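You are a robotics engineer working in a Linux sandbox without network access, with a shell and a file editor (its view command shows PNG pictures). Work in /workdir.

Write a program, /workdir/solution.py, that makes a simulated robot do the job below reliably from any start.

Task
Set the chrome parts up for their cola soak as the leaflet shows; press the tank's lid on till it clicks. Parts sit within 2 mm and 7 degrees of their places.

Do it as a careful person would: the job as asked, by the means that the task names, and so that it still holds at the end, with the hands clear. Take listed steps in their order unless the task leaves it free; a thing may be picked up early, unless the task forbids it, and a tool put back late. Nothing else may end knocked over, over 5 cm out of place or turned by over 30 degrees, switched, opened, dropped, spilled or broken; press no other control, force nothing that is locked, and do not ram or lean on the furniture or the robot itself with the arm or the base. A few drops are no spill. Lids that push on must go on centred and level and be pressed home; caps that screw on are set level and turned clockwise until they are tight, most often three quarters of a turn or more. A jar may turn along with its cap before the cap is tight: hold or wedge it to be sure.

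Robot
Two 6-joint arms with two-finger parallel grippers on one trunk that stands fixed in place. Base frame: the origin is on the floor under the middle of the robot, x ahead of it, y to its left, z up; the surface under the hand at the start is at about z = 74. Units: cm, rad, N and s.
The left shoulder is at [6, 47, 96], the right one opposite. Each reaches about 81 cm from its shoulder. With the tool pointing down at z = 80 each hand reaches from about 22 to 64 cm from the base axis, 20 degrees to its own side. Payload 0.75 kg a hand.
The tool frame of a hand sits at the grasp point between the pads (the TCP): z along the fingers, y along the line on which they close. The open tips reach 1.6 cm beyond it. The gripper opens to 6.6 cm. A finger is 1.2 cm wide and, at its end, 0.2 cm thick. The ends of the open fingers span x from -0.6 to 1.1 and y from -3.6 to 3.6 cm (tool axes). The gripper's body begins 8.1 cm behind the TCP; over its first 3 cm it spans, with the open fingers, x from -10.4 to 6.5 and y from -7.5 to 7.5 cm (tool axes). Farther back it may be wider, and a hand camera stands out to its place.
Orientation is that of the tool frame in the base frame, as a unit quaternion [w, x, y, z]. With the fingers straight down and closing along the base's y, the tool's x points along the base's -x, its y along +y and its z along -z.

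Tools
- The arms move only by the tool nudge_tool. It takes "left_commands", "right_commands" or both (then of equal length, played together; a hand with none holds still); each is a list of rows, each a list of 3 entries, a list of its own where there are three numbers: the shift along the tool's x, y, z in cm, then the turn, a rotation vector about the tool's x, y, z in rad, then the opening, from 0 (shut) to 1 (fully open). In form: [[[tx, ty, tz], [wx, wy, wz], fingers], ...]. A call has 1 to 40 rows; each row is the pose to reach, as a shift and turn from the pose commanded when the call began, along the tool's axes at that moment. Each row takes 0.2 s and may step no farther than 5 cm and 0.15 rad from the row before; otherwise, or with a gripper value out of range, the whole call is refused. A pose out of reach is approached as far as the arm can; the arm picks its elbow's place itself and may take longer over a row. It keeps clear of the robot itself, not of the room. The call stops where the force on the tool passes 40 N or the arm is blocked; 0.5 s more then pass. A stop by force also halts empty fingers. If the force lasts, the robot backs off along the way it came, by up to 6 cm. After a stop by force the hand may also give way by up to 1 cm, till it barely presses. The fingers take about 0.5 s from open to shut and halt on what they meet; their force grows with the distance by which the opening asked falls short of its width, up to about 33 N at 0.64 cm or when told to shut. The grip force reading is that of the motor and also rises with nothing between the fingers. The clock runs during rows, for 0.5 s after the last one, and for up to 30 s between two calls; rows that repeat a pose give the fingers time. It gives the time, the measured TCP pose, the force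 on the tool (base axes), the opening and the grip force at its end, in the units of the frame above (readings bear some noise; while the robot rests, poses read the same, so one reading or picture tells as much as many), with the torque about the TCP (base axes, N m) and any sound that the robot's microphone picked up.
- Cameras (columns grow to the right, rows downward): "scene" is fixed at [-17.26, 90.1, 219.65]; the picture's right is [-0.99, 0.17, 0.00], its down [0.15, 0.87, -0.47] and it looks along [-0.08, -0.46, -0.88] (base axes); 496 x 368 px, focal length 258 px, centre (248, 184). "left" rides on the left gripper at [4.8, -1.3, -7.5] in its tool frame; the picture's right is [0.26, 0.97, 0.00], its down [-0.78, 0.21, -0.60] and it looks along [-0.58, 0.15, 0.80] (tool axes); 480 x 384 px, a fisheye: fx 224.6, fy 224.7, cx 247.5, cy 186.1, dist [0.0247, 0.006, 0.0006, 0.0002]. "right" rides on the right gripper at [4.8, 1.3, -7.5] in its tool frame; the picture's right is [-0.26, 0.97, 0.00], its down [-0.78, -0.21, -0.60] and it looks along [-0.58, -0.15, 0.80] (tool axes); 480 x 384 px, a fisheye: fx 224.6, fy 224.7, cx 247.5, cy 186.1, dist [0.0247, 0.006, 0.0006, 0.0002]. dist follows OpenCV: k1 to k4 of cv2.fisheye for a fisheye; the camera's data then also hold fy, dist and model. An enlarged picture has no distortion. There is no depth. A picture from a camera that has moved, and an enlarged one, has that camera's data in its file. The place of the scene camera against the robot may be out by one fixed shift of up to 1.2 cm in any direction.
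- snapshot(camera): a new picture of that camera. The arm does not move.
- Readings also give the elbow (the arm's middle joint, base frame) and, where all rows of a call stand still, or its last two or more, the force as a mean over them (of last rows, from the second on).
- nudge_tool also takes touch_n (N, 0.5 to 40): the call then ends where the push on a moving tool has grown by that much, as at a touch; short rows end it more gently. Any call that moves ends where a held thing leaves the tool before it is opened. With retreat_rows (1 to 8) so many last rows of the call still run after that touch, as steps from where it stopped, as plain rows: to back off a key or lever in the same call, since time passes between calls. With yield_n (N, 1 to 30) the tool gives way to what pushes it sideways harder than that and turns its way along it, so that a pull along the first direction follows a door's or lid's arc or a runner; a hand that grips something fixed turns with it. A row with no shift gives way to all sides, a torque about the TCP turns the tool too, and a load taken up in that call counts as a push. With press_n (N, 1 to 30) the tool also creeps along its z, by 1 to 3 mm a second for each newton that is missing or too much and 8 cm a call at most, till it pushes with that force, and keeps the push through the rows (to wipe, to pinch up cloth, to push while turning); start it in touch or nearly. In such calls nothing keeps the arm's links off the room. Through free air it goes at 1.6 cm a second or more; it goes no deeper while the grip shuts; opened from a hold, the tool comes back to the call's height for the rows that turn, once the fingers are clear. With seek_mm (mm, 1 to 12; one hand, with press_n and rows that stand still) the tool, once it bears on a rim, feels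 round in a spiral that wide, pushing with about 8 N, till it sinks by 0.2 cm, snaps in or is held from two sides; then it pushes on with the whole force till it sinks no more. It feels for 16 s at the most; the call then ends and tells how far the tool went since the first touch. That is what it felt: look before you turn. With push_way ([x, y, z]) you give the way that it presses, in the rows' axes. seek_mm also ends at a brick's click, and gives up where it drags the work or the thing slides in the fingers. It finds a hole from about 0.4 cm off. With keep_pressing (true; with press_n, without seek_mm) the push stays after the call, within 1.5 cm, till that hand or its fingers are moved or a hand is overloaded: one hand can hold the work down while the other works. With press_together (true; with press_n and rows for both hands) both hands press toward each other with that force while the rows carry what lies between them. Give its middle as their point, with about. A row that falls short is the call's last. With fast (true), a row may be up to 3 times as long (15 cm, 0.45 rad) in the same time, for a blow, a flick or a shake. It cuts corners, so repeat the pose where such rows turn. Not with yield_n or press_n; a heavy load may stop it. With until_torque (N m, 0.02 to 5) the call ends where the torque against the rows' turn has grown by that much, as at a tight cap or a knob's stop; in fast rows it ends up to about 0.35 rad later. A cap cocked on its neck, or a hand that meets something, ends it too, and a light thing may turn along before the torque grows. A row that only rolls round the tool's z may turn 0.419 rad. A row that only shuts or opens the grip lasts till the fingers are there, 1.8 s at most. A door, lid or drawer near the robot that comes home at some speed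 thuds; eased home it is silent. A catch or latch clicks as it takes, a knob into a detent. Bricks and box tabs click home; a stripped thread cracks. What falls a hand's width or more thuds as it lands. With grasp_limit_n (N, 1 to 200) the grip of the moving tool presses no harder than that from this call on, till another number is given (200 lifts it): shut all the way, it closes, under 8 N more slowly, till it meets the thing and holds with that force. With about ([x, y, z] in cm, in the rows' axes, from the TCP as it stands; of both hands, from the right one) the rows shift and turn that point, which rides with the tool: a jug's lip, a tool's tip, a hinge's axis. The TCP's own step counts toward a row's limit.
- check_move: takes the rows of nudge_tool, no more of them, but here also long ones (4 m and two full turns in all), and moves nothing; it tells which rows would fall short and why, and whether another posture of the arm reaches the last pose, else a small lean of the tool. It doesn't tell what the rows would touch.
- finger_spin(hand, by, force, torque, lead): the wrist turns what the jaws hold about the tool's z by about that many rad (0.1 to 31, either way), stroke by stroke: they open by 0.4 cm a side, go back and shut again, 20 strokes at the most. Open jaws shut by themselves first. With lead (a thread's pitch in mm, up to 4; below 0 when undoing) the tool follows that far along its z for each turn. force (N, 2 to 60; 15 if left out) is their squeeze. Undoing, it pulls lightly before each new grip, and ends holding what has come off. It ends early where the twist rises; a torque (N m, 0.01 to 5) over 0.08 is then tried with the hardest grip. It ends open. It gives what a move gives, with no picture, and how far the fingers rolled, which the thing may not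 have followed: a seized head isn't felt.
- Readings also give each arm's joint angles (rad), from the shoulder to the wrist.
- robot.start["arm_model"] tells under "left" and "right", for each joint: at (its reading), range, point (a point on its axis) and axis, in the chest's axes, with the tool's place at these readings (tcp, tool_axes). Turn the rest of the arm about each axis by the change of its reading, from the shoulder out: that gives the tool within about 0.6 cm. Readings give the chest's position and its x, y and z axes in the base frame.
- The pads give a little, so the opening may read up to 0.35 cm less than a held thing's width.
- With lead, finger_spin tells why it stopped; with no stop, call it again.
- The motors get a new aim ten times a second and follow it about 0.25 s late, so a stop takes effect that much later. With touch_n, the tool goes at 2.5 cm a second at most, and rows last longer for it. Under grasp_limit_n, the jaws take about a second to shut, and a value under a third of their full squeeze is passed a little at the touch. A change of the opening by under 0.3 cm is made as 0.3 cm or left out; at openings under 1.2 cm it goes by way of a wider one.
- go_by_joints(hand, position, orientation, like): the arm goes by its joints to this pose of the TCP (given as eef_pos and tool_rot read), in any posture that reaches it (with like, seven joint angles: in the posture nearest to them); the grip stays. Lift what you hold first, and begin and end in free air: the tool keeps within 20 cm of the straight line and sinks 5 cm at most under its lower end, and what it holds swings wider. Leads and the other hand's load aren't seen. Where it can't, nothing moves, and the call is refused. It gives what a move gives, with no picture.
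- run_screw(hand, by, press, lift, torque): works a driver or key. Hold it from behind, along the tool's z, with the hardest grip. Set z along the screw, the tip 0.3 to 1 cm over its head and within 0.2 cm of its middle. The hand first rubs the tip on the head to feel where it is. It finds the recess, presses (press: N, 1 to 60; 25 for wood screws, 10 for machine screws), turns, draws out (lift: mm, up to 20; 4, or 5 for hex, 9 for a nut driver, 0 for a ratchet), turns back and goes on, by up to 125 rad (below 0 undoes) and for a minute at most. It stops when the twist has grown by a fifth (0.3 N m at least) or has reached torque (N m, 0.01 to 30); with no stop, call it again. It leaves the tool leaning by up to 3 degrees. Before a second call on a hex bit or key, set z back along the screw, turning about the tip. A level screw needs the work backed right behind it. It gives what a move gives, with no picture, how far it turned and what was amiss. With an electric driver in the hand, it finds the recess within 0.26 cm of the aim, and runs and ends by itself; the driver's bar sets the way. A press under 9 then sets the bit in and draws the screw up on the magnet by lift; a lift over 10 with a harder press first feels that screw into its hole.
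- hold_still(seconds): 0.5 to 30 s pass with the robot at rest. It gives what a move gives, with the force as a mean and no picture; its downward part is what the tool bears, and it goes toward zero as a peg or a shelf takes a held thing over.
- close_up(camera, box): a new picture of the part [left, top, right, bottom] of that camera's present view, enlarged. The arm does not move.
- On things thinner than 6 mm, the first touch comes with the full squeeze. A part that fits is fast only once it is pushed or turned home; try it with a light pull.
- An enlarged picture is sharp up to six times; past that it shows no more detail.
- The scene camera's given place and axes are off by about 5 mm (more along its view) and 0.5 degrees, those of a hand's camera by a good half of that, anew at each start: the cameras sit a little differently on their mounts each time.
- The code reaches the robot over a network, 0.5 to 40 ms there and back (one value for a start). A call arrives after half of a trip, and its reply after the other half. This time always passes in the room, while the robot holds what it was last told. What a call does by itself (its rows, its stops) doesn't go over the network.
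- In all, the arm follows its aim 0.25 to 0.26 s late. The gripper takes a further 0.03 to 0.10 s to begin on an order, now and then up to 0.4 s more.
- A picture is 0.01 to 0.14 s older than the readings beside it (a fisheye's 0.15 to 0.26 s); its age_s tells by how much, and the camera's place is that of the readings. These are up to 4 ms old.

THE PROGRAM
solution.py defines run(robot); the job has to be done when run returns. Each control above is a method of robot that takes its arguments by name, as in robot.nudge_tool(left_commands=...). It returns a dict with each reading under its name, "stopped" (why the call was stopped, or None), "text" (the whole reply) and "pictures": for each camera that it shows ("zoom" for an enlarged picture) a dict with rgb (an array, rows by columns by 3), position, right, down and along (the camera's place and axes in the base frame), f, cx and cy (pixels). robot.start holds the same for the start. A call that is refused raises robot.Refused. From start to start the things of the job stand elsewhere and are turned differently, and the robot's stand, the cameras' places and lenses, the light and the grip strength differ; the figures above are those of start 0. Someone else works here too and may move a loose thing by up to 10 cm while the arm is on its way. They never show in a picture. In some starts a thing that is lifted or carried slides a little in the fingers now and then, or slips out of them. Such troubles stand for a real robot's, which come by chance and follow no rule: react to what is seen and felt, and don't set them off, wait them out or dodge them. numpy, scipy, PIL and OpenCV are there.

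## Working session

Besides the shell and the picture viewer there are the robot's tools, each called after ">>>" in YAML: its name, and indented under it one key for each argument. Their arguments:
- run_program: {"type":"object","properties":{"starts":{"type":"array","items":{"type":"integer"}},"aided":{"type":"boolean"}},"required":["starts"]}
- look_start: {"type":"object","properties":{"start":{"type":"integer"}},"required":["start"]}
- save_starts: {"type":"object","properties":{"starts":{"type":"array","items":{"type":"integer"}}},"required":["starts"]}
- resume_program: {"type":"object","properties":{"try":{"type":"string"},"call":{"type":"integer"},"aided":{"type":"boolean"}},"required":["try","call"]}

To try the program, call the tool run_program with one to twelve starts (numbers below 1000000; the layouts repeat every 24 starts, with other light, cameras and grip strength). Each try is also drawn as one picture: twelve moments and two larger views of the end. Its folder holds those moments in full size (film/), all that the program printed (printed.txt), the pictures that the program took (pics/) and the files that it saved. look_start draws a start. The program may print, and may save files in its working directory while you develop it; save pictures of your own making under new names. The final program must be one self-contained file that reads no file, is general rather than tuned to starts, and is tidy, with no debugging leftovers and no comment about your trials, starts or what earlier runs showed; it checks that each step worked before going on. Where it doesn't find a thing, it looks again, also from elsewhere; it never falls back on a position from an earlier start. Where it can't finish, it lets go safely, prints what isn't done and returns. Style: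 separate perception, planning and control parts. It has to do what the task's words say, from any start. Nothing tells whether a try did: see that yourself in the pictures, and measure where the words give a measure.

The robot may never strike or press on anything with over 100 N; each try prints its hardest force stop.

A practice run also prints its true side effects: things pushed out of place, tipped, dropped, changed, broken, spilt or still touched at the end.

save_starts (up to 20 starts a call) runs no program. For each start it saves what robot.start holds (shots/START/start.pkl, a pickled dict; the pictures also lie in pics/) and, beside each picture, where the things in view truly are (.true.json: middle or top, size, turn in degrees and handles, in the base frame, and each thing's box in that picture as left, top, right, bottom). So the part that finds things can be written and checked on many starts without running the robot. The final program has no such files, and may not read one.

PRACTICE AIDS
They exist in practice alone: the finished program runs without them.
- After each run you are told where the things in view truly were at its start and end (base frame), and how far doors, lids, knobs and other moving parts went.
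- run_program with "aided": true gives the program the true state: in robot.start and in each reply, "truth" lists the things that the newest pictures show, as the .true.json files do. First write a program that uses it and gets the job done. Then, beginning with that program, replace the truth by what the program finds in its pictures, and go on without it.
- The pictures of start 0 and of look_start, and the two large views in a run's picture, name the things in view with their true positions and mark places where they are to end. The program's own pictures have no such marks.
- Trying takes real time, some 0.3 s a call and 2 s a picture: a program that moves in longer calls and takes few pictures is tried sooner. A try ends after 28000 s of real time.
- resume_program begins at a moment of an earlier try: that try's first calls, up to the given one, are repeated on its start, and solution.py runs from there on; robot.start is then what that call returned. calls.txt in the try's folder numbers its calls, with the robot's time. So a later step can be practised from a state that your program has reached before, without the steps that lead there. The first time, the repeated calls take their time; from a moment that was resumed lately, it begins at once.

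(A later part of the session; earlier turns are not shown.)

```bash
cd /workdir; cat src/25_kinds.py src/60_room.py
```

```text
# ======================================================================================
# The kinds of things: how they look, how they may lie and where they may be gripped
# ======================================================================================

PINCH = np.array([0.3, 0, 1.2])  # the spot between the fingertips, in the tool frame
X, Y = np.eye(3)[:2]
TILTS = (-45, -36, -28, -20, -13, -6, 0, 6, 13, 20, 28, 36, 45)
ALL_ROUND = TILTS + tuple(range(55, 310, 14))


class Grip:
    """The tool's pose in a thing's frame, the thing's width there, and the opening with which the fingers come."""

    def __init__(self, T, width, cost=0.0):
        self.T, self.width, self.cost = T, width, cost
        self.gap = min(FULL_OPENING, width + 1.6)
        self.tipping = np.eye(4)

    def leaning(self, angle):
        """A form of this grip for cramped places: barely open and leaning, so that the thing tips as the fingers shut."""
        pinch = apply(self.T, PINCH)
        tipping = pose(pinch, rot_x(angle * DEG)) @ pose(-pinch)
        grip = Grip(tipping @ self.T, self.width, 3)
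        grip.gap, grip.tipping = self.width + 0.8, tipping
        return grip

    def clears(self, body):
        return all(gap_between(shape, T, body, np.eye(4)) > (0.8 if shape is WRIST else 0.02)
                   for shape, T in hand_parts(self.T, self.gap))


def pinches(point, closing, approach, width, tilts=TILTS, cost=0.0, ways=(1, -1)):
    """The grips at a point with the hand either way round, and tilted about the line on which it closes."""
    frames = [np.stack([way * np.cross(closing, approach), way * closing, approach], 1) @ rot_y(tilt * DEG)
              for way in ways for tilt in tilts]
    return [Grip(pose(point - R @ PINCH, R), width, cost) for R in frames]


def awkward_grips(kind):
    """More grips for a thing that has fallen into a cramped place: from all sides, and barely open as well."""
    tilts, grips = range(-60, 61, 15), []
    for x, roll in itertools.product({grille_kind: (-2.9, -1.5, 0, 1.5, 2.9), bumper_kind: (-4.6, -2.7, 0, 2.7, 4.6)}.get(kind, ()),
                                     range(0, 360, 15)):
        R = rot_x(roll * DEG)
        section = kind.body.points[abs(kind.body.points[:, 0] - x) < 0.5] @ R
        low, high = section.min(0), section.max(0)
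        for z in {(low[2] + high[2]) / 2, high[2] - 0.6} if roll % 90 == 0 else [(low[2] + high[2]) / 2]:
            grips += pinches(R @ [x, (low[1] + high[1]) / 2, z], R @ Y, -R @ UP, high[1] - low[1], tilts,
                             abs(x) / 5 + abs(wrap(roll, 90)) / 10)
    if kind is bumper_kind:
        grips += pinches((0, 0, 2.3), X, -UP, 6.2, ALL_ROUND, 1)
    if kind is rack_kind:
        grips += [grip for x in (-0.5, 0, 0.5) for grip in pinches((x, 0, 3.9), Y, -UP, 1.0, cost=1)]
    if kind is rim_kind:
        grips += pinches((0, 0, 0.9), Y, -UP, 3.6, ALL_ROUND) + pinches((0.8, 0, 0.9), UP, -X, 1.8, tilts)
    grips += kind.grips
    tight = [Grip(grip.T, grip.width, grip.cost + 2) for grip in grips]
    for grip in tight:
        grip.gap = grip.width + 0.6
    return [grip for grip in grips + tight if grip.gap <= FULL_OPENING and grip.clears(kind.body)]


class Kind:
    """A kind of thing. It looks the same after a turn by period about its z; rests are the ways it may lie.

    shape is what a close picture shows, coarse what a far one does, and body the room that it takes.
    It is put into its place by one of the seating grips; the rough ones only serve to move it or set it upright."""

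    def __init__(self, name, shape, colour, period, seating=(), rests=(), body=None, rough=()):
        self.name, self.shape, self.colour, self.period = name, shape, colour, period
        self.body = body or shape
        self.coarse = shape if colour == 'glass' else self.body
        self.seating = [grip for grip in seating if grip.clears(self.body)]
        self.grips = self.seating + [grip for grip in rough if grip.clears(self.body)]
        self.rests = [np.eye(3)] + list(rests)
        self.parked = self.rests[1 if shape is FUNNEL else 0]  # a funnel does not stand on its spout
        self.turns = np.array([pose(rotation=rot_z(a)) for a in np.arange(0, 6.28, period or 15 * DEG)])

    def rest_at(self, T):
        return min(self.rests + [UPSIDE_DOWN] * (not self.period), key=lambda rest: abs(rest[2, 2] - T[2, 2]))


ON_SIDE, UPSIDE_DOWN = rot_x(90 * DEG), rot_x(180 * DEG)

tank_kind = Kind('tank', TANK, 'glass', np.pi, body=TANK_WALLS,
                 rough=[grip for x in (-5, 0, 5) for grip in pinches((x, -6.02, 4.8), Y, -UP, 0.33, cost=abs(x) / 20)]
                 + [grip for x in (-8.02, 8.02) for y in (-3, 0) for grip in pinches((x, y, 4.8), X, -UP, 0.33, cost=0.4)])
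rack_kind = Kind('rack', RACK, 'yellow', 2 * np.pi,
                 pinches((0, 0, 3.3), Y, -UP, 1.0) + pinches((0, 0, 3.3), X, -UP, 2.4, cost=2))
lid_kind = Kind('lid', LID, 'blue', np.pi,
                [grip for a in np.arange(0, 180, 15) for grip in pinches((0, 0, 1.95), rot_z(a * DEG) @ Y, -UP, 3.0)])
stand_kind = Kind('funnel stand', STAND, 'wood', 0)
funnel_kind = Kind('funnel', FUNNEL, 'red', 0, pinches((0, 0, 4.45), Y, -UP, 5.4, ALL_ROUND),
                   [rot_y(63 * DEG), UPSIDE_DOWN])
rim_kind = Kind('rim', RIM, 'grey', 0, pinches((0, 0, 1.05), Y, -UP, 3.6, ALL_ROUND), [rot_y(90 * DEG)])
grille_kind = Kind('grille', GRILLE, 'grey', np.pi, pinches((0, 0, 2.3), Y, -UP, 1.2), [ON_SIDE], GRILLE_BLOCK,
                   rough=[grip for x in (-2.8, 2.8) for grip in pinches((x, 0.1, 1.5), UP, -Y, 3.0)]
                   + [grip.leaning(angle) for grip in pinches((0, 0, 2.3), Y, -UP, 1.2, (-13, 0, 13)) for angle in (7, 13)])
bumper_kind = Kind('bumper', BUMPER, 'grey', np.pi, rests=[ON_SIDE],
                   seating=pinches((0, 0, 2.42), X, -UP, 6.2, range(-15, 16, 5), ways=[1]),
                   rough=[grip for x in (-2.7, 2.7) for grip in pinches((x, 0, 1.95), Y, -UP, 1.4)]
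                   + [grip for x in (-4.6, 4.6) for grip in pinches((x, 0.05, 0.95), UP, -Y, 1.9)])
SLOTTED = (grille_kind, bumper_kind)


class Seat:
    """A part's place on its host, and how deep it sinks in there.

    entries are the part's poses as it goes in, relative to its place."""

    def __init__(self, name, kind, host_kind, position, depth, entries=None):
        self.name, self.kind, self.host_kind, self.local, self.depth = name, kind, host_kind, pose(position), depth
        self.entries = kind.turns if entries is None else entries
        self.host_in_tank = raised(np.eye(4), {rack_kind: TANK_FLOOR, lid_kind: LID_SEAT}.get(host_kind, 0))

    def poses(self, host):
        return host @ self.local @ self.entries


# The grille goes in leaning about its inner edge, which keeps the fingers off the tank's wall.
# The bumper goes in one way round, so that the hand's camera is over the tank and not behind its wall.
GRILLE_LEAN = pose((0, -0.6, 0), rot_x(5 * DEG)) @ pose((0, 0.6, 0))
SEATS = [Seat('the rack into the tank', rack_kind, tank_kind, (0, 0, TANK_FLOOR), 0.1),
         Seat('a rim onto the left peg', rim_kind, rack_kind, (*PEGS[0], PLATE_TOP), PEG_TOP - PLATE_TOP),
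         Seat('a rim onto the right peg', rim_kind, rack_kind, (*PEGS[1], PLATE_TOP), PEG_TOP - PLATE_TOP),
         Seat('the grille into the short slot', grille_kind, rack_kind, (*GRILLE_SLOT, PLATE_TOP), SLOT_DEPTH,
              GRILLE_LEAN @ grille_kind.turns),
         Seat('the bumper into the long slot', bumper_kind, rack_kind, (*BUMPER_SLOT, PLATE_TOP), SLOT_DEPTH,
              bumper_kind.turns[:1]),
         Seat('the lid onto the tank', lid_kind, tank_kind, (0, 0, LID_SEAT), TANK_TOP - LID_SEAT),
         Seat("the funnel into the lid's neck", funnel_kind, lid_kind, (0, 0, NECK_TOP - SPOUT), SPOUT)]
STAND_SEAT = Seat('the funnel into its stand', funnel_kind, stand_kind, (0, 0, 2.0 - SPOUT), SPOUT)


class Thing:
    """A thing in the room. It stands by itself, or rides with its carrier: another thing or a hand."""

    def __init__(self, kind, T):
        self.kind, self.carrier, self.local = kind, None, T
        self.seat = self.width = self.gripped = None
        self.detours = self.seatings = self.quality = 0

    @property
    def T(self):
        return self.local if self.carrier is None else self.carrier.T @ self.local

    @T.setter
    def T(self, T):
        self.local = T if self.carrier is None else inv(self.carrier.T) @ T

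    def ride(self, carrier):
        T = self.T
        self.carrier = carrier
        self.T = T

    @property
    def loose(self):
        return self.seat not in SEATS

    def rides(self, carrier):
        return self.carrier is carrier or (isinstance(self.carrier, Thing) and self.carrier.rides(carrier))

    @property
    def middle(self):
        return apply(self.T, self.kind.body.middle)

    def nearest_seat(self):
        """Of the seats for its kind on its carrier the nearest, and the pose there that is most like its own."""
        options = [(seat, seat.local @ turn) for seat in SEATS if seat.kind is self.kind for turn in self.kind.turns]
        return min(options, key=lambda option: np.linalg.norm(difference(option[1], self.local)))

    def height_over(self, T):
        """How far the thing's highest corner is over where it would be at T."""
        corners = self.kind.body.corners
        return (apply(self.T, corners) - apply(T, corners))[:, 2].max()


# ======================================================================================
# Planning: room to move
# ======================================================================================

CLUTTER_TOP = 83.0  # nothing on or beside the board is higher, save for the leaflet and the can behind it


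class Room:
    """The board and the things on and about it."""

    def __init__(self):
        self.board = None
        self.things = []
        self.heap = Thing(None, np.eye(4))  # carries what has fallen onto other things

    def one(self, kind):
        return next((thing for thing in self.things if thing.kind is kind), None)

    def load(self, carrier):
        return [thing for thing in self.things if thing.rides(carrier)]

    def forget(self, thing):
        self.things = [other for other in self.things if other is not thing and not other.rides(thing)]

    def outside(self, points):
        """How far points keep from the leaflet, the robot's stand and what stands beside the board."""
        x, y, z = points.T
        beside = np.minimum(x - 20, np.minimum(self.board.left + 9 - y, y - self.board.right + 1))
        return np.minimum(self.board.near + 32.5 - x, np.maximum(beside, z - CLUTTER_TOP)).min()

    def above_ground(self, points):
        return (points[:, 2] - self.board.ground(points[:, 0], points[:, 1])).min()

    def gaps(self, parts, ignore=()):
        """The gap between some shapes and each of the things."""
        return np.array([min(gap_between(shape, T, thing.kind.body, thing.T) for shape, T in parts)
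                         for thing in self.things if thing not in ignore] + [9.0])

    def crowding(self, tool, gap, ignore=(), least=0.03):
        """What it costs to have a hand at a pose: 0 with room to spare, inf where it touches something."""
        parts = hand_parts(tool, gap)
        fingers, wrist = (np.vstack([apply(T, shape.corners) for shape, T in some]) for some in (parts[:2], parts[2:]))
        if self.above_ground(fingers) < 0.08 or self.above_ground(wrist) < 0.8 or self.outside(np.r_[fingers, wrist]) < 0:
            return np.inf
        gaps = np.minimum(self.gaps(parts[:2], ignore), self.gaps(parts[2:], ignore) - 0.4)
        return np.inf if gaps.min() < least else 3 * (np.maximum(0.5 - gaps, 0) ** 2 / 0.25).sum()

    def route(self, arm, goal):
        """Tool poses from over the arm's present pose to over the goal, only as high as the way calls for."""
        start, end = arm.q, arm.cal.joints(goal)
        count = int(max(np.linalg.norm(goal[:3, 3] - arm.T[:3, 3]), 20 * abs(end - start).max()) / 2.2) + 2
        load = self.load(arm)
        vias, heights = [], []
        for s in (1 - np.cos(np.linspace(0, np.pi, count + 1))) / 2:
            via = arm.cal.tool(start + (end - start) * s)
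            via[2, 3] = arm.T[2, 3] + (goal[2, 3] - arm.T[2, 3]) * s
            for _ in range(40):
                parts = hand_parts(via, arm.gap) + [(thing.kind.body, via @ inv(arm.T) @ thing.T) for thing in load]
                points = np.vstack([apply(T, shape.corners) for shape, T in parts])
                lack = 1.5 - min(self.above_ground(points), self.gaps(parts, load).min())
                lack = lack if load else max(lack, CLUTTER_TOP - points[:, 2].min())
                if lack < 0.01:
                    break
                via = raised(via, max(lack, 0.4))
            vias.append(via)
            heights.append(via[2, 3])
        heights = ndimage.maximum_filter1d(heights, 5)
        heights = np.minimum(np.maximum.accumulate(heights), np.maximum.accumulate(heights[::-1])[::-1])
        return [raised(via, height - via[2, 3]) for via, height in zip(vias, heights)]
```

```bash
cd /workdir; cat src/65_plan.py; cat dev.py t_a.py q47.py res.py
```

```text
# ======================================================================================
# Planning: grips and moves
# ======================================================================================

HOVER = 5.0
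DETOUR = 1.8  # what it costs to set a thing down on the way, for the other arm to take it on
RELEASE = 0.45  # how much wider than a thing the fingers open to let it go


class Access:
    """What it costs one arm to hold a thing at any of some poses, grip by grip. Room is checked on demand."""

    def __init__(self, room, arm, thing, poses, picking, grips=None, extra=0.0):
        self.room, self.arm, self.thing, self.picking = room, arm, thing, picking
        self.grips = grips or thing.kind.grips
        self.poses = np.array(poses)
        self.tools = self.poses @ np.array([grip.T for grip in self.grips])[:, None]
        sight = unit(PINCH - arm.cal.mount[:3, 3])
        self.costs = (np.maximum(*(strain(arm.cal.joints(raised(self.tools, height))) for height in (0, HOVER + 2)))
                      + 2 * (1 + self.tools[..., 2, 2]) + 1 + self.tools[..., 2, :3] @ sight + extra)
        self.checked = np.zeros(self.costs.shape, bool)

    def refine(self, g):
        """Adds the crowding to a grip's cheapest pose; tells whether that was still to be done."""
        p = self.costs[g].argmin()
        if self.checked[g, p]:
            return False
        self.checked[g, p] = True
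        grip, tool = self.grips[g], self.tools[g, p]
        gap = grip.gap if self.picking else min(grip.gap, grip.width + RELEASE)
        crowding = self.room.crowding(tool, gap, [self.thing])
        if np.isfinite(crowding):
            crowding = max(crowding, self.room.crowding(raised(tool, 2.0), gap, [self.thing]))
        for closing in np.arange(grip.width, gap, 0.6) if self.picking else ():
            if np.isfinite(crowding) and self.room.gaps(hand_parts(tool, closing)[:2], [self.thing]).min() < 0:
                crowding = np.inf
        self.costs[g, p] += crowding
        return True

    def options(self, count):
        """A plan for each of the cheapest grips."""
        plans = []
        while len(plans) < count and (plan := cheapest(self)):
            plans.append(plan)
            self.costs[self.grips.index(plan.grip)] = np.inf
        return plans


class Plan:
    """One arm's grip on a thing, with the thing's pose at each end of the move.

    offer is the plan by which the other arm holds the thing out to this one, if it does."""

    def __init__(self, cost, arm, thing, grip, poses, offer=None):
        self.cost, self.arm, self.thing, self.grip, self.poses, self.offer = cost, arm, thing, grip, poses, offer


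def cheapest(*accesses):
    """The plan with the one grip that suits all these accesses of an arm best, or None."""
    first = accesses[0]
    while True:
        totals = sum(access.costs.min(1) for access in accesses) + [grip.cost for grip in first.grips]
        g = totals.argmin()
        if totals[g] == np.inf:
            return None
        if not any(access.refine(g) for access in accesses):
            poses = [access.poses[access.costs[g].argmin()] for access in accesses]
            return Plan(totals[g], first.arm, first.thing, first.grips[g], poses)


def best_of(plans):
    return min((plan for plan in plans if plan), key=lambda plan: plan.cost, default=None)


def direct_plan(room, arms, thing, goals, extra=0.0, grips=None):
    """One arm picks the thing up and sets it down at one of the goals."""
    return best_of(cheapest(Access(room, arm, thing, thing.T @ thing.kind.turns, True, grips),
                            Access(room, arm, thing, goals, False, grips, extra)) for arm in arms)


def hands_apart(holding, taking):
    """Whether one hand can come to its grip on a thing while the other one holds it."""
    first = hand_parts(holding.T, holding.width + RELEASE)
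    return all(gap_between(*a, *b) > (1.5 if WRIST in (a[0], b[0]) else 0.5) for back in (0, 3, 7)
               for a in first for b in hand_parts(taking.T @ pose(-back * UP), taking.gap))


def handover_plan(room, arms, thing, goals, extra=0.0):
    """One arm holds the thing out to the other, which takes it by another grip; so it is turned upright."""
    kind, plans = thing.kind, []
    grips = [grip for grip in kind.grips if grip.gap > grip.width + 1]
    air = np.array([pose((room.board.near + x, y, 93), R) @ pose(-kind.body.middle) for x in (-2, 3) for y in (-5, 0, 5)
                    for R in Rotation.random(1200, random_state=0).as_matrix()])
    for giver, taker in (arms, arms[::-1]):
        picks = Access(room, giver, thing, thing.T @ kind.turns, True).options(20)
        ends = [(plan, turn) for plan in Access(room, taker, thing, goals, False, grips, extra).options(20)
                for turn in kind.turns[::1 if kind.period else 6]]
        if not picks or not ends:
            continue
        takes = [Grip(turn @ plan.grip.T, plan.grip.width) for plan, turn in ends]
        holding = Access(room, giver, thing, air, False, [plan.grip for plan in picks]).costs
        taking = Access(room, taker, thing, air, False, takes).costs
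        totals = np.array([(costs + taking).min(1) + plan.cost for costs, plan in zip(holding, picks)])
        totals += [plan.cost for plan, _ in ends]
        for i, j in zip(*np.unravel_index(np.argsort(totals, None), totals.shape)):
            if totals[i, j] < np.inf and hands_apart(picks[i].grip, takes[j]):
                meeting = air[(holding[i] + taking[j]).argmin()]
                picks[i].poses.append(meeting)
                plans.append(Plan(totals[i, j], taker, thing, takes[j],
                                  [meeting, ends[j][0].poses[0] @ inv(ends[j][1])], picks[i]))
                break
    return best_of(plans)


def seating_plan(room, arms, things, seat):
    """The next move of one of the things toward the seat, and whether it gets there or is a detour; or None."""
    kind, goals, station = seat.kind, seat.poses(room.one(seat.host_kind).T), room.one(tank_kind).T
    ideal = best_of(cheapest(Access(room, arm, things[0], goals, False, kind.seating)) for arm in arms)
    for planner in (direct_plan, handover_plan) if ideal else ():
        if planner is direct_plan:
            plan = best_of(direct_plan(room, arms, thing, goals, grips=kind.seating) for thing in things)
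        else:
            plan = best_of(handover_plan(room, arms, thing, goals) for thing in things if kind not in SLOTTED)
        if plan and (plan.cost < ideal.cost + DETOUR + 0.8 or plan.thing.detours):
            return plan, True
        detour = best_of(planner(room, arms, thing, *parking_places(room, arms, thing, station, kind.parked))
                         for thing in things if thing.detours < 3)
        if plan or detour:
            arrives = plan and not (detour and detour.cost + DETOUR < plan.cost)
            return (plan, True) if arrives else (detour, False)
    return None, False


def seating_costs(room, arm, thing, stations):
    """By seating grip and station: about what it costs an arm to seat a thing when the tank stands there."""
    goals = np.array([seat.poses(seat.host_in_tank)[::1 if thing.kind.period else 2]
                      for seat in SEATS if seat.kind is thing.kind])
    access = Access(room, arm, thing, (stations[:, None, None] @ goals).reshape(-1, 4, 4), False, thing.kind.seating)
    steep = access.tools[..., 2, 2] < -np.cos((23 if thing.kind.colour == 'grey' else 50) * DEG)
    return np.where(steep, access.costs, np.inf).reshape(-1, len(stations), *goals.shape[:2]).min(3).mean(2)


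def station_costs(room, arms, stations):
    """For each station, about what it costs to draw the tank there and to bring the loose parts to it."""
    tank, total = room.one(tank_kind), 0
    for thing in room.things:
        if thing.kind.grips and thing.loose:
            picks = [Access(room, arm, thing, thing.T @ thing.kind.turns, True, thing.kind.seating).costs.min(1)[:, None]
                     for arm in arms]
            places = [Access(room, arm, tank, stations, False).costs if thing is tank
                      else seating_costs(room, arm, thing, stations) for arm in arms]
            direct = np.add(picks, places).min((0, 1))
            if thing is tank:
                total += (direct + 1) * (abs(stations - tank.T).max((1, 2)) > 0)
            else:
                detour = DETOUR * (1 if thing.kind.body.radius < 7 else 5)
                total += np.minimum(direct, np.min(places, (0, 1)) + detour).clip(0, 15)
    return total


def plan_station(room, arms, stuck=()):
    """A place for the tank well within the arms' reach, and the things that are in its way there.

    The stuck things cannot be moved aside."""
    tank, footprint = room.one(tank_kind), Shape([block(8.2, 6.2, 0.8, -0.6, TANK_TOP)], spacing=1)
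    stations = np.array([tank.T] + [pose((room.board.near + x, y, BOARD_Z), rot_z((yaw - 90) * DEG))
                                    for x in np.arange(6.5, 12, 1.6) for y in range(-14, 15, 2) for yaw in (-12, 0, 12)])
    stations = stations[1:] if room.board.beyond(*tank.T[:2, 3]) > -5 else stations
    others = [thing for thing in room.things if thing is not tank and not thing.rides(tank)]
    least = [min(0.8, gap_between(footprint, tank.T, thing.kind.body, thing.T)) for thing in others]
    best = (np.inf, None, [])
    for cost, station in sorted(zip(station_costs(room, arms, stations), stations), key=lambda option: option[0]):
        if cost >= best[0]:
            break
        way = [moved(tank.T, difference(station, tank.T) * s) for s in (0.25, 0.5, 0.75)]
        blocking = [thing for thing, gap in zip(others, least)
                    if any(gap_between(footprint, T, thing.kind.body, thing.T) < gap for T in way)
                    or gap_between(footprint, station, thing.kind.body, thing.T) < (2.8 if thing.kind in SLOTTED else 1.5)]
        cost += sum(np.inf if thing in stuck or not thing.kind.grips else 0.8 if thing.kind.colour == 'grey' else 2
                    for thing in blocking)
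        best = min(best, (cost, station, blocking), key=lambda option: option[0])
    if best[1] is None:
        raise Trouble('there is no room for the tank within reach')
    return best[1:]


def drag_plan(room, arms, station):
    """How to draw the tank to a station: by a spot that leads. Gripped far to one side, it twists in the fingers."""
    tank = room.one(tank_kind)
    way = unit((station - tank.T)[:3, 3]) @ tank.T[:3, :3]
    levers = np.array([np.cross(apply(grip.T, PINCH), way)[2:] for grip in tank.kind.grips])
    return best_of(cheapest(Access(room, arm, tank, [tank.T], True, extra=(levers / 6) ** 4),
                            Access(room, arm, tank, [station], False)) for arm in arms)


def free_places(room, thing, rest, reserved=()):
    """Poses at which a thing can rest on level ground with room all round, and what speaks against each."""
    board, body, cell = room.board, thing.kind.body, 0.25
    corner = np.array([20, board.right - 1])
    free = np.zeros((int((board.near + 13) / cell), int((board.left - board.right + 2) / cell)), np.uint8)
    free[1:-1, 1:-1] = 1
    for shape, T in [(other.kind.body, other.T) for other in room.things if other is not thing] + list(reserved):
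        cells = np.round((apply(T, shape.corners)[:, :2] - corner) / cell).astype(np.int32)
        cv2.fillConvexPoly(free, cv2.convexHull(cells[:, ::-1].copy()), 0)
    places = np.array([pose((x, y, board.ground(x, y)), rot_z(yaw)) @ resting(body, rest)
                       for x in np.arange(27, 60, 2.0) for y in np.arange(board.right + 5, board.left - 4, 2.5)
                       for yaw in np.arange(0, 6.28, 30 * DEG)[:1 if rest[2, 2] > 0.9 and not thing.kind.period else None]])
    points = np.vstack([body.points[::4], body.face_points[::8]])
    x, y = np.moveaxis(points @ places[:, :2, :3].transpose(0, 2, 1) + places[:, None, :2, 3], 2, 0)
    space = ndimage.map_coordinates(ndimage.distance_transform_edt(free) * cell,
                                    [(x - corner[0]) / cell, (y - corner[1]) / cell], order=0).min(1)
    beyond = board.beyond(x, y)
    good = (space > 1.2) & ((beyond.min(1) > 0.8) | (beyond.max(1) < -0.4)) & (x.min(1) > 22.5)
    if not good.any():
        raise Trouble(f'there is no free place for the {thing.kind.name}')
    costs = np.linalg.norm(places[:, :3, 3] - thing.middle, axis=1) / 40 + np.maximum(4 - space, 0) / 2
    return places[good], (costs + 0.4 * (beyond.max(1) > 0))[good]


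def parking_places(room, arms, thing, station, rest):
    """Poses for a thing out of the tank's way, and their costs, which include that of going on to its seat."""
    tank = room.one(tank_kind)
    reserved = [(TANK_WALLS, moved(tank.T, difference(station, tank.T) * s)) for s in (0.5, 1)]
    places, costs = free_places(room, thing, rest, reserved)
    turns = thing.kind.turns[::1 if thing.kind.period else 3]
    places, costs = (places[:, None] @ turns).reshape(-1, 4, 4), np.repeat(costs, len(turns))
    onward = np.min([(Access(room, arm, thing, places, True, thing.kind.seating).costs
                      + seating_costs(room, arm, thing, station[None])).min(0) for arm in arms], 0)
    return places, costs + np.minimum(onward, 12)


def lookouts(arm, eye):
    """Tool poses that put the camera at the eye, looking about straight down, with their costs; the best first."""
    tools = np.array([pose(eye, UPSIDE_DOWN @ rot_z(roll) @ rot_x(-pitch)) @ inv(arm.cal.mount)
                      for roll in np.arange(0, 360, 15) * DEG for pitch in np.array([10, 20, 30]) * DEG])
    corners = np.vstack([apply(T, shape.corners) for shape, T in hand_parts(np.eye(4), FULL_OPENING)])
    points = corners @ tools[:, :3, :3].transpose(0, 2, 1) + tools[:, None, :3, 3]
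    joints = arm.cal.joints(tools)
    costs = strain(joints) + 0.15 * abs(joints - arm.q).sum(1) + 0.8 * np.arccos(-(tools @ arm.cal.mount)[:, 2, 2])
    costs[(points[..., 2].min(1) < CLUTTER_TOP + 1) | (points[..., 0].max(1) > 69)] = np.inf
    return [(costs[k], tools[k]) for k in np.argsort(costs) if costs[k] < np.inf]


def viewpoint(arms, thing, earlier=(), lift=0.0):
    """The cost, the arm and the tool pose of the look that shows most of a thing, well apart from earlier views."""
    points, options = apply(thing.T, thing.kind.shape.points[::3]), []
    top = max(points[:, 2].max(), BOARD_Z + TANK_TOP) + lift
    for arm, back, height, along in itertools.product(arms, (0, 4, 8, 12), (13.8, 16.8), (-7, 0, 7) if earlier else [0]):
        view, toward = View(arm.lens, None), unit((arm.kin.shoulder - thing.middle) * [1, 1, 0])
        eye = np.r_[thing.middle[:2], top + height] + back * toward + along * rot_z(yaw_of(thing.T)) @ X
        sameness = sum(max(0, 12 - np.linalg.norm(eye - other.T[:3, 3])) for other in earlier)
        for cost, tool in lookouts(arm, eye)[:12]:
            view.T = tool @ arm.cal.mount
            view.blockers = [(shape, T, 0.3) for shape, T in hand_parts(tool, FULL_OPENING)[:2]]
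            cost += np.linalg.norm((eye - thing.middle)[:2]) / 12 + height / 20 - 8 * in_sight(view, points).mean()
            options.append((cost + sameness, arm, tool))
    if not options:
        raise Trouble(f'no camera can get over the {thing.kind.name}')
    return min(options, key=lambda option: option[0])
# ---- dev instrumentation
import pickle,time
np.set_printoptions(precision=2,suppress=True,linewidth=200)
LOG=open('log.txt','w'); REC=[]; CROPS=[]
_print=print
def log(*a): _print(f'[{len(REC)}]',*a,file=LOG,flush=True)
def fmt(d): return '(%.1f %.1f %.1f mm; %.1f %.1f %.1f deg)'%tuple(np.asarray(d)*np.r_[10,10,10,57.3,57.3,57.3])
class Rec:
    def __init__(s,r): s.r=r; s.start=r.start; s.Refused=r.Refused; s.truth=r.start.get('truth')
    def __getattr__(s,n):
        def f(**k):
            try: rep=getattr(s.r,n)(**k)
            except s.r.Refused as e: log('REFUSED',n,str(e)[:200]); REC.append((n,k,None)); raise
            REC.append((n,k,{a:(b if a!='pictures' else {c:{x:y for x,y in p.items() if x!='rgb'} for c,p in b.items()}) for a,b in rep.items()}))
            if rep.get('truth'): s.truth=rep['truth']
            if rep.get('stopped'): log('STOP',n,rep['stopped'])
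            for l in rep['text'].split('\n'):
                if any(w in l for w in('sound','heard','click','thud','short')): log('TEXT',l[:200])
            return rep
        return f
def overlay_(view,sh,T,blockers,text,size=300):
    uv=view.project(apply(T,sh.corners)); c=(uv.max(0)+uv.min(0))/2; half=min(np.ptp(uv,axis=0).max()*.6+4,260); z=size/(2*half); o=c-half
    im=cv2.warpAffine(view.rgb,np.array([[z,0,-o[0]*z],[0,z,-o[1]*z]]),(size,size),flags=cv2.INTER_LINEAR); im=np.ascontiguousarray((255*(im/255.)**.7).astype(np.uint8))
    i=sh.visible(apply(inv(T),view.T[:3,3])); i=i[in_sight(view,apply(T,sh.points[i]),blockers)]
    for p in (view.project(apply(T,sh.points[i]))-o)*z: cv2.circle(im,(int(p[0]+.5),int(p[1]+.5)),0,(255,0,255),-1)
    cv2.putText(im,text,(2,12),0,.42,(0,0,0),3); cv2.putText(im,text,(2,12),0,.42,(255,255,0),1); return im
_fit=fit_shape; _efit=Eyes.fit; CUR=[None]
def fit_shape(shape,guess,views,spread,blockers=(),starts=4):
    f=_fit(shape,guess,views,spread,blockers,starts)
    if CUR[0]:
        t=f'{CUR[0]} q{f.quality:.2f}'; log('fit',t,'seen %.0f'%f.seen,fmt(difference(f.T,guess))); CROPS.append(overlay_(views[-1],shape,f.T,blockers,f'{len(REC)} {t}'))
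    return f
def efit(self,views,thing,*a,**k):
    CUR[0]=thing.kind.name+(' held' if isinstance(thing.carrier,Arm) else '')
    try: return _efit(self,views,thing,*a,**k)
    finally: CUR[0]=None
Eyes.fit=efit
_anchor=anchor
def anchor(cal,shot,origin):
    b=cal.camera(shot.q); ok=_anchor(cal,shot,origin)
    if tuple(origin)!=(0,0): log('anchor',ok,fmt(difference(cal.camera(shot.q),b)))
    return ok
def traced(cls,n,show=lambda *a:''):
    g=getattr(cls,n)
    def f(self,*a,**k):
        log(n,*[getattr(getattr(x,'kind',0),'name',None) or getattr(x,'side',None) or ('%s %s %.1f tilt %.0f'%(x.arm.side,x.thing.kind.name,x.cost,180-tilt_of(x.poses[0]@x.grip.T)/DEG) if isinstance(x,Plan) else '') for x in a]); r=g(self,*a,**k); t=show(self,a,r)
        if t: log(' ->',n,t)
        return r
    setattr(cls,n,f)
for n in('pick','move','put_away','hand_over','drag','insert','close_lid','release'): traced(Hands,n)
for n in('take_stock','bring_tank','check_load','centre_rack','make_room','rescue'): traced(Job,n)
_settle=Arm.settle
def settle(self,T,*a):
    n=len(REC); r=_settle(self,T,*a); log('settle',len(REC)-n,'%.2f'%r,fmt(difference(self.T,T))); return r
Arm.settle=settle
def finish(robot):
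    pickle.dump(dict(rec=REC,start=robot.start),open('rec.pkl','wb'))
    for k in range(0,len(CROPS),24):
        c=CROPS[k:k+24]; c=c+[0*c[0]]*(-len(c)%6); cv2.imwrite(f'fits{k//24}.jpg',np.vstack([np.hstack(c[i:i+6]) for i in range(0,len(c),6)])[...,::-1])
_sink=Arm.sink
def sink(self,T,*a,**k):
    self.trace=T; r=_sink(self,T,*a,**k); self.trace=None; log('sunk %.2f'%(self.T[2,3]-T[2,3]),' | '.join(TR)); TR.clear(); return r
Arm.sink=sink; Arm.trace=None; TR=[]
_step=Arm.step
def step(self,goal,way,push=None):
    r=_step(self,goal,way,push)
    if self.trace is None and push is not None and way.any(): log('pushed',fmt(difference(self.T,self.cal.tool(goal))),'at',self.T[:3,3],self.force)
    if self.trace is not None: TR.append('%.1f %.1f %.1f'%tuple(10*difference(self.T,self.trace)[:3])+(' p%.1f F%.0f'%(push,self.force[2]) if push else ''))
    return r
Arm.step=step
import io,base64,zlib
def _named(): return {('SEATS',i):s for i,s in enumerate(SEATS)}|{'STAND_SEAT':STAND_SEAT}|{k:v for k,v in globals().items() if isinstance(v,(Kind,Shape)) or (isinstance(v,type) and v.__module__==Kind.__module__)}
def checkpoint(state,robot):
    ids={id(v):k for k,v in _named().items()}; ids[id(robot)]='robot'
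    class P(pickle.Pickler):
        def persistent_id(s,o): return ids.get(id(o))
    b=io.BytesIO(); P(b).dump((len(REC),{k:v for k,v in robot.start.items()},state)); open(f'ck{len(REC)}.pkl','wb').write(b.getvalue()); log('CHECKPOINT')
def restore(robot):
    names=_named()|{'robot':robot}
    class U(pickle.Unpickler):
        def persistent_load(s,k): return names[k]
    n,start,state=U(io.BytesIO(zlib.decompress(base64.b64decode(CK)))).load(); robot.start=start; REC.extend([('',{},None)]*n)
    S={s.name:s for s in SEATS+[STAND_SEAT]}
    for a in state.arms: a.__dict__.setdefault('heard','')
    state.__dict__.setdefault('bias',np.zeros(3)); state.__dict__.setdefault('rescues',0); state.room.__dict__.setdefault('heap',Thing(None,np.eye(4)))
    for t in state.room.things:
        t.seat=t.seat and S[t.seat.name]; t.__dict__.setdefault('detours',0); t.__dict__.setdefault('quality',0); t.__dict__.setdefault('seatings',int(bool(t.seat))); t.__dict__.setdefault('gripped',t.local)
    if getattr(state,'held',0): state.held=(*state.held[:2],S[state.held[2].name])
    return state
_ph=Hands.press_home
def press_home(self,arm,lid):
    arm.trace=self.room.one(tank_kind).T@pose((0,0,LID_SEAT))@inv(lid.local); arm.trace=pose(arm.T[:3,3]-lid.T[:3,3]+apply(self.room.one(tank_kind).T,(0,0,LID_SEAT)))
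    try: return _ph(self,arm,lid)
    finally: arm.trace=None; log('pressed',' | '.join(TR)); TR.clear()
Hands.press_home=press_home
FITS=[]
_fit2=fit_shape
def fit_shape(shape,guess,views,spread,blockers=(),starts=4):
    f=_fit2(shape,guess,views,spread,blockers,starts)
    if CUR[0]:
        nm={id(v):k for k,v in globals().items() if isinstance(v,Shape)}; v=views[0]
        FITS.append(dict(n=len(REC),name=CUR[0],guess=guess,spread=spread,T=f.T,q=f.quality,cam=v.T,zoom=v.dist is None,blockers=[(nm[id(s)],T,m) for s,T,m in list(blockers)+v.blockers]))
    return f
_finish=finish
def finish(robot):
    pickle.dump(FITS,open('fits.pkl','wb')); _finish(robot)
_ns=Job.next_step
def next_step(self):
    if getattr(self,'held',None): h,self.held=self.held,None; _sh(self,*h)
    else:
        try: _ns(self)
        except Exception as e:
            import traceback; log('TROUBLE',repr(e) if isinstance(e,Trouble) else traceback.format_exc()); raise
    log('STATE',' '.join('%s(%.2f %.2f %.2f %.0f/%.0f)'%(t.kind.name[-3:],*t.local[:3,3],yaw_of(t.local)/DEG,tilt_of(t.local)/DEG) for t in self.room.things if t.seat or self.station is None)); checkpoint(self,self.eyes.robot)
Job.next_step=next_step
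_sh=Job.seat_held
def seat_held(self,*h):
    self.held=h; checkpoint(self,self.eyes.robot); self.held=None; _sh(self,*h)
Job.seat_held=seat_held
_ts=Job.take_stock
def take_stock(self):
    checkpoint(self,self.eyes.robot); _ts(self); log('STOCK',' '.join('%s(%.1f %.1f %.1f %.0f/%.0f)'%(t.kind.name[-3:],*t.middle,yaw_of(t.T)/DEG,tilt_of(t.T)/DEG) for t in self.room.things))
Job.take_stock=take_stock
_ho=Thing.height_over
def height_over(self,T):
    h=_ho(self,T); log('height',self.kind.name,'%.2f'%h,fmt(difference(self.T,T))); return h
Thing.height_over=height_over
def run(robot):
    robot=Rec(robot)
    try: (restore(robot) if CK else Job(robot)).run()
    finally: finish(robot)
_se=Job.search
def search(self,kind,*a):
    log('SEARCH',kind.name); return _se(self,kind,*a)
Job.search=search
_ff=fallen_fit
def fallen_fit(views,board,things,kind,centre):
    fit=_ff(views,board,things,kind,centre); tr=[(t['centre'],t.get('tilt')) for t in (TRUTH[0].truth or []) if 'centre' in t and t['name'].endswith(kind.name)]
    log('FALLEN',kind.name,'%.3f'%fit.quality,apply(fit.T,kind.body.middle),'x',fit.T[:3,0],'z',fit.T[:3,2],tr,'centre',centre)
    for v in views[-3:]: CROPS.append(overlay_(v,kind.shape,fit.T,[],f'{len(REC)} fallen {kind.name}'))
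    pickle.dump(dict(kind=kind.name,centre=centre,board=vars(board),things=[(t.kind.name,t.T) for t in things],truth=TRUTH[0].truth,
        views=[dict(jpg=cv2.imencode('.png',v.rgb)[1],T=v.T,f=v.f,centre=v.centre,dist=v.dist,blockers=[('FINGER' if s is FINGER else 'WRIST',T,m) for s,T,m in v.blockers]) for v in views]),open(f'fallen{len(REC)}.pkl','wb'))
    return fit
TRUTH=[None]; _ri=Rec.__init__
def rinit(s,r): _ri(s,r); TRUTH[0]=s
Rec.__init__=rinit
import sys,re,glob
for d in sorted(glob.glob('runs/03[569]*')+glob.glob('runs/04*')):
    L=open(d+'/log.txt').read().split('\n')
    for i,l in enumerate(L):
        if '] insert' in l and 'bumper' in l:
            pre=[x for x in L[:i] if 'settle' in x][-1]; pk=[x for x in L[:i] if '] pick' in x][-1].split()
            j=next((j for j in range(i,len(L)) if 'release' in L[j] or 'TROUBLE' in L[j]),len(L)-1); seg=L[i:j+1]
            held=[x for x in seg if 'bumper held' in x][:3]
            if not held or any('DROP' in x for x in seg): continue
            g=lambda x:re.search(r'\((.*) mm',x)[1]
            print(d[5:8],d[14:],pk[2][0],'tilt',pk[-1],'settled',g(pre).split()[2],'held',g(held[1]),'sunk',*[x.split()[2] for x in seg if 'sunk' in x],'LOST' if 'TROUBLE' in seg[-1] else '')
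# short summary of runs: troubles from the dev logs
import sys,re
for d in sys.argv[1:]:
    L=open(d+'/log.txt').read().split('\n')
    print(d[5:],'|',' ; '.join(l[:l.index(']')+1]+l[l.index(']')+1:].replace('TROUBLE Trouble','')[:70] for l in L if 'TROUBLE' in l or 'REFUSED' in l or 'force' in l),'| anchor fails',sum('anchor False' in l for l in L),'| inserts',sum('] insert' in l for l in L),'heights',sum('] height' in l for l in L),'centre',sum('centre_rack' in l for l in L))
```

```bash
cd /workdir; python3 q47.py | tail -90; sed -n 1,164p src/20_shapes.py | grep -n -i -A12 "bumper" | head -80
```

```text
035 24 l tilt 5 settled 0.6 held -0.8 -0.4 1.6 sunk 0.03 
035 33 l tilt 0 settled 0.1 held -0.8 0.2 0.9 sunk -0.01 
035 34 l tilt 0 settled 0.2 held -1.0 -0.4 -0.6 sunk -0.00 
035 35 l tilt 5 settled 0.1 held -0.1 -0.0 1.1 sunk 0.14 
035 36 l tilt 5 settled 0.7 held -0.6 -0.3 1.5 sunk 0.09 
035 37 r tilt 0 settled 0.2 held -0.2 -0.4 0.5 sunk 0.02 
035 38 l tilt 5 settled 0.2 held 0.6 -0.3 -3.8 sunk 0.03 
035 39 l tilt 5 settled -0.9 held 0.0 0.1 1.2 sunk -0.01 
036 40 r tilt 7 settled -0.5 held 0.4 -0.2 0.3 sunk 0.03 
036 41 l tilt 3 settled 0.6 held -0.6 0.1 0.3 sunk -0.01 
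036 42 l tilt 8 settled 0.1 held -0.3 -0.1 -2.2 sunk 0.05 
036 43 l tilt 6 settled -0.1 held 0.8 0.0 0.6 sunk 0.08 
036 46 l tilt 0 settled -0.0 held -0.4 -0.1 0.2 sunk -0.01 
036 47 r tilt 1 settled -1.3 held 0.6 -0.1 0.1 sunk 0.66 -0.02 
039 102 l tilt 5 settled 0.8 held -0.6 0.0 -0.9 sunk 0.03 
039 104 r tilt 2 settled 1.0 held -1.9 -0.6 0.1 sunk 0.11 
039 105 l tilt 0 settled -1.0 held -0.7 0.1 0.4 sunk 0.05 
040 106 l tilt 0 settled 1.4 held -0.6 -0.5 0.2 sunk 0.06 
040 107 l tilt 0 settled -0.4 held -0.2 -0.1 0.4 sunk 0.65 0.06 
040 108 r tilt 5 settled 1.0 held 0.0 -0.1 -1.6 sunk 0.22 LOST
040 108 r tilt 0 settled -0.0 held -0.4 -0.2 0.5 sunk 0.56 0.64 0.80 0.02 
040 109 r tilt 5 settled -0.6 held -2.7 -0.2 -1.2 sunk -0.02 
040 110 r tilt 0 settled 1.1 held -0.1 -0.4 0.9 sunk -0.03 
040 111 l tilt 5 settled 1.3 held 0.7 0.1 -0.6 sunk 0.52 -0.05 
040 112 r tilt 7 settled 0.1 held 0.8 -0.4 0.1 sunk 0.03 
040 114 l tilt 9 settled -0.2 held 1.3 -0.0 -2.4 sunk 0.82 0.69 LOST
040 114 l tilt 0 settled -0.3 held -1.0 0.1 -0.4 sunk -0.03 
040 115 l tilt 7 settled -0.6 held -0.7 -0.1 1.4 sunk 0.10 
040 116 l tilt 5 settled -0.7 held -0.2 0.1 -0.9 sunk 0.02 
040 117 l tilt 0 settled -0.0 held -0.8 0.1 -1.7 sunk 0.05 
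041 109 r tilt 0 settled 0.9 held 0.2 -0.3 0.9 sunk -0.02 
041 113 l tilt 3 settled -1.7 held 0.5 -0.4 1.3 sunk 0.04 
041 114 l tilt 9 settled 0.7 held -2.8 0.3 3.5 sunk 0.97 1.19 1.08 0.91 0.52 
041 117 l tilt 5 settled -0.2 held -1.2 0.2 2.9 sunk 0.15 
041 118 l tilt 0 settled -0.3 held 4.0 0.0 -0.7 sunk 0.04 
041 119 r tilt 5 settled -1.3 held -0.1 -0.1 -0.5 sunk -0.01 
041 120 l tilt 5 settled -0.4 held -1.3 -0.2 1.0 sunk 0.51 -0.03 
041 121 l tilt 5 settled -0.3 held 0.3 -0.1 -0.9 sunk 0.16 
041 122 l tilt 0 settled -0.6 held -0.5 -0.2 1.1 sunk -0.07 
041 123 l tilt 0 settled -0.9 held -0.7 -0.1 0.2 sunk 0.03 
041 124 l tilt 0 settled 0.4 held -0.5 0.1 0.2 sunk -0.05 
042 125 l tilt 0 settled -1.4 held -0.4 -0.0 -0.1 sunk 0.06 
042 126 r tilt 5 settled 0.1 held -0.2 -0.1 -0.6 sunk 0.04 
042 127 l tilt 0 settled -1.1 held 0.1 -0.0 1.6 sunk 0.63 -0.02 
042 128 r tilt 0 settled -0.3 held -1.4 -0.5 0.1 sunk 0.62 0.00 
042 130 l tilt 0 settled 0.6 held -1.5 -0.4 0.3 sunk 0.06 
042 131 l tilt 0 settled -1.7 held -0.8 0.0 -0.8 sunk 0.57 0.02 
042 132 l tilt 5 settled 0.8 held -0.2 -0.2 2.0 sunk -0.00 
042 133 r tilt 0 settled 0.0 held -0.2 -0.3 0.2 sunk -0.05 
042 134 r tilt 5 settled -0.4 held -0.3 -0.3 -0.9 sunk 0.03 
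042 135 l tilt 5 settled 0.7 held 2.8 0.3 2.7 sunk 0.03 
042 136 r tilt 7 settled 0.9 held 0.6 -0.3 0.0 sunk -0.15 
043 129 l tilt 5 settled -0.6 held -1.3 0.3 0.7 sunk 0.01 
043 137 l tilt 5 settled -0.1 held 0.4 -0.1 1.4 sunk 0.76 0.04 
043 138 l tilt 8 settled -0.0 held -0.9 0.3 -0.6 sunk 0.59 1.16 0.85 0.73 0.77 0.36 0.34 LOST
043 138 l tilt 0 settled 0.4 held -0.9 0.2 -0.5 sunk -0.02 
043 139 l tilt 9 settled -0.2 held -1.2 -0.0 -0.0 sunk 0.30 
043 139 l tilt 0 settled 0.3 held -1.0 -0.2 -1.1 sunk 0.08 
043 140 l tilt 5 settled 0.1 held 0.3 -0.1 0.5 sunk 0.05 
043 141 l tilt 5 settled 0.2 held -2.5 0.6 0.3 sunk -0.02 
043 142 l tilt 0 settled 0.6 held -0.1 0.2 2.0 sunk -0.05 
043 143 r tilt 2 settled -0.0 held 0.2 -0.0 -0.6 sunk 0.67 -0.02 
043 144 l tilt 5 settled 0.4 held -0.4 0.0 -0.4 sunk 0.50 0.03 
043 145 l tilt 0 settled 1.0 held 0.1 0.1 -1.1 sunk -0.08 
043 146 l tilt 0 settled -0.2 held -0.4 -0.2 1.2 sunk -0.01 
043 153 l tilt 5 settled -2.1 held -1.4 0.1 -0.2 sunk 0.14 
109:GRILLE_SLOT, BUMPER_SLOT = (0, 3.6), (0, -3.6)
110-
111-RACK = Shape([block(7.5, 5.5, 0.75, 0, PLATE_TOP),
112-              mirrored([(1.2, 0.5, PLATE_TOP), (1.2, 0.5, 4.1), (1.05, 0.5, 4.45), (0.7, 0.5, 4.6)], 0, 1),
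113-              block(4.14, 0.95, 0, PLATE_TOP, SLOT_TOP, GRILLE_SLOT),
114:              block(5.94, 1.04, 0, PLATE_TOP, SLOT_TOP, BUMPER_SLOT)]
115-             + [turned((0.3, PLATE_TOP), (0.3, 1.6), (0.19, PEG_TOP), at=peg) for peg in PEGS],
116:             [(outline(3.88, 0.68, 0, SLOT_TOP, GRILLE_SLOT), UP), (outline(5.68, 0.78, 0, SLOT_TOP, BUMPER_SLOT), UP)]
117-             + [(outline(0.2, 0.7, 0, PLATE_TOP, (x, y)), UP) for x in (-6.6, -2.4, 2.4, 6.6) for y in (-1.7, 1.7)])
118-RIM = Shape([turned((1.8, 0), (1.8, 1.8))], [(circle(radius, 1.8), UP) for radius in (1.615, 0.33)])
119-GRILLE_BLOCK = Shape([block(3.77, 0.58, 0, 0, 2.94)])
120-GRILLE = Shape([np.vstack([block(3.69, 0.475, 0, 0, 3), block(3.81, 0.475, 0, 0.12, 2.88),
121-                           block(3.69, 0.595, 0, 0.12, 2.88)])])
122:BUMPER = Shape([mirrored([(5.57, 0.69, 0), (5.57, 0.69, 1.34), (5.57, 0.41, 1.93)], 0, 1)]
123-               + [np.vstack([outline(0.4 - inset, 0.69 - inset, 0.26 - inset, z, (x, 0))
124-                             for inset, z in ((0, 1.2), (0, 2.37), (0.08, 2.6), (0.22, 2.7))]) for x in (-2.69, 2.69)])
125-LID = Shape([block(8.55, 6.55, 0.45, 0, 1.12), turned((1.5, 1.12), (1.5, 2.78))],
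126-            [(outline(7.42, 5.42, 0, 1.12), UP), (circle(0.78, 2.78), UP)], spacing=0.4)
127-LID_FRAME = Shape([block(8.55, 0.56, 0, 0, 1.12, (0, y)) for y in (-5.99, 5.99)] + [turned((1.5, 1.12), (1.5, 2.78))]
128-                  + [block(0.56, 6.55, 0, 0, 1.12, (x, 0)) for x in (-7.99, 7.99)])
129-FUNNEL = Shape([turned((0.97, 2.1), (2.7, 4.0), (2.7, 5.1)), turned((0.97, 1.7), (0.97, 2.1)),
130-                turned((0.49, 0), (0.65, 1.7))], [(circle(2.54, 5.1), UP)])
131-STAND = Shape([turned((2.4, 0), (2.4, 2.0))], [(circle(0.75, 2.0), UP)])
132-TANK = Shape([], [(outline(8.18, 6.18, 0.8, 6.18), None), (outline(7.86, 5.86, 0.55, 6.18), None)],
133-             spacing=0.4, contrast=0.06)
134-TANK_WALLS = Shape([block(8.2, 0.16, 0, 0, TANK_TOP, (0, y)) for y in (-6.03, 6.03)]
```

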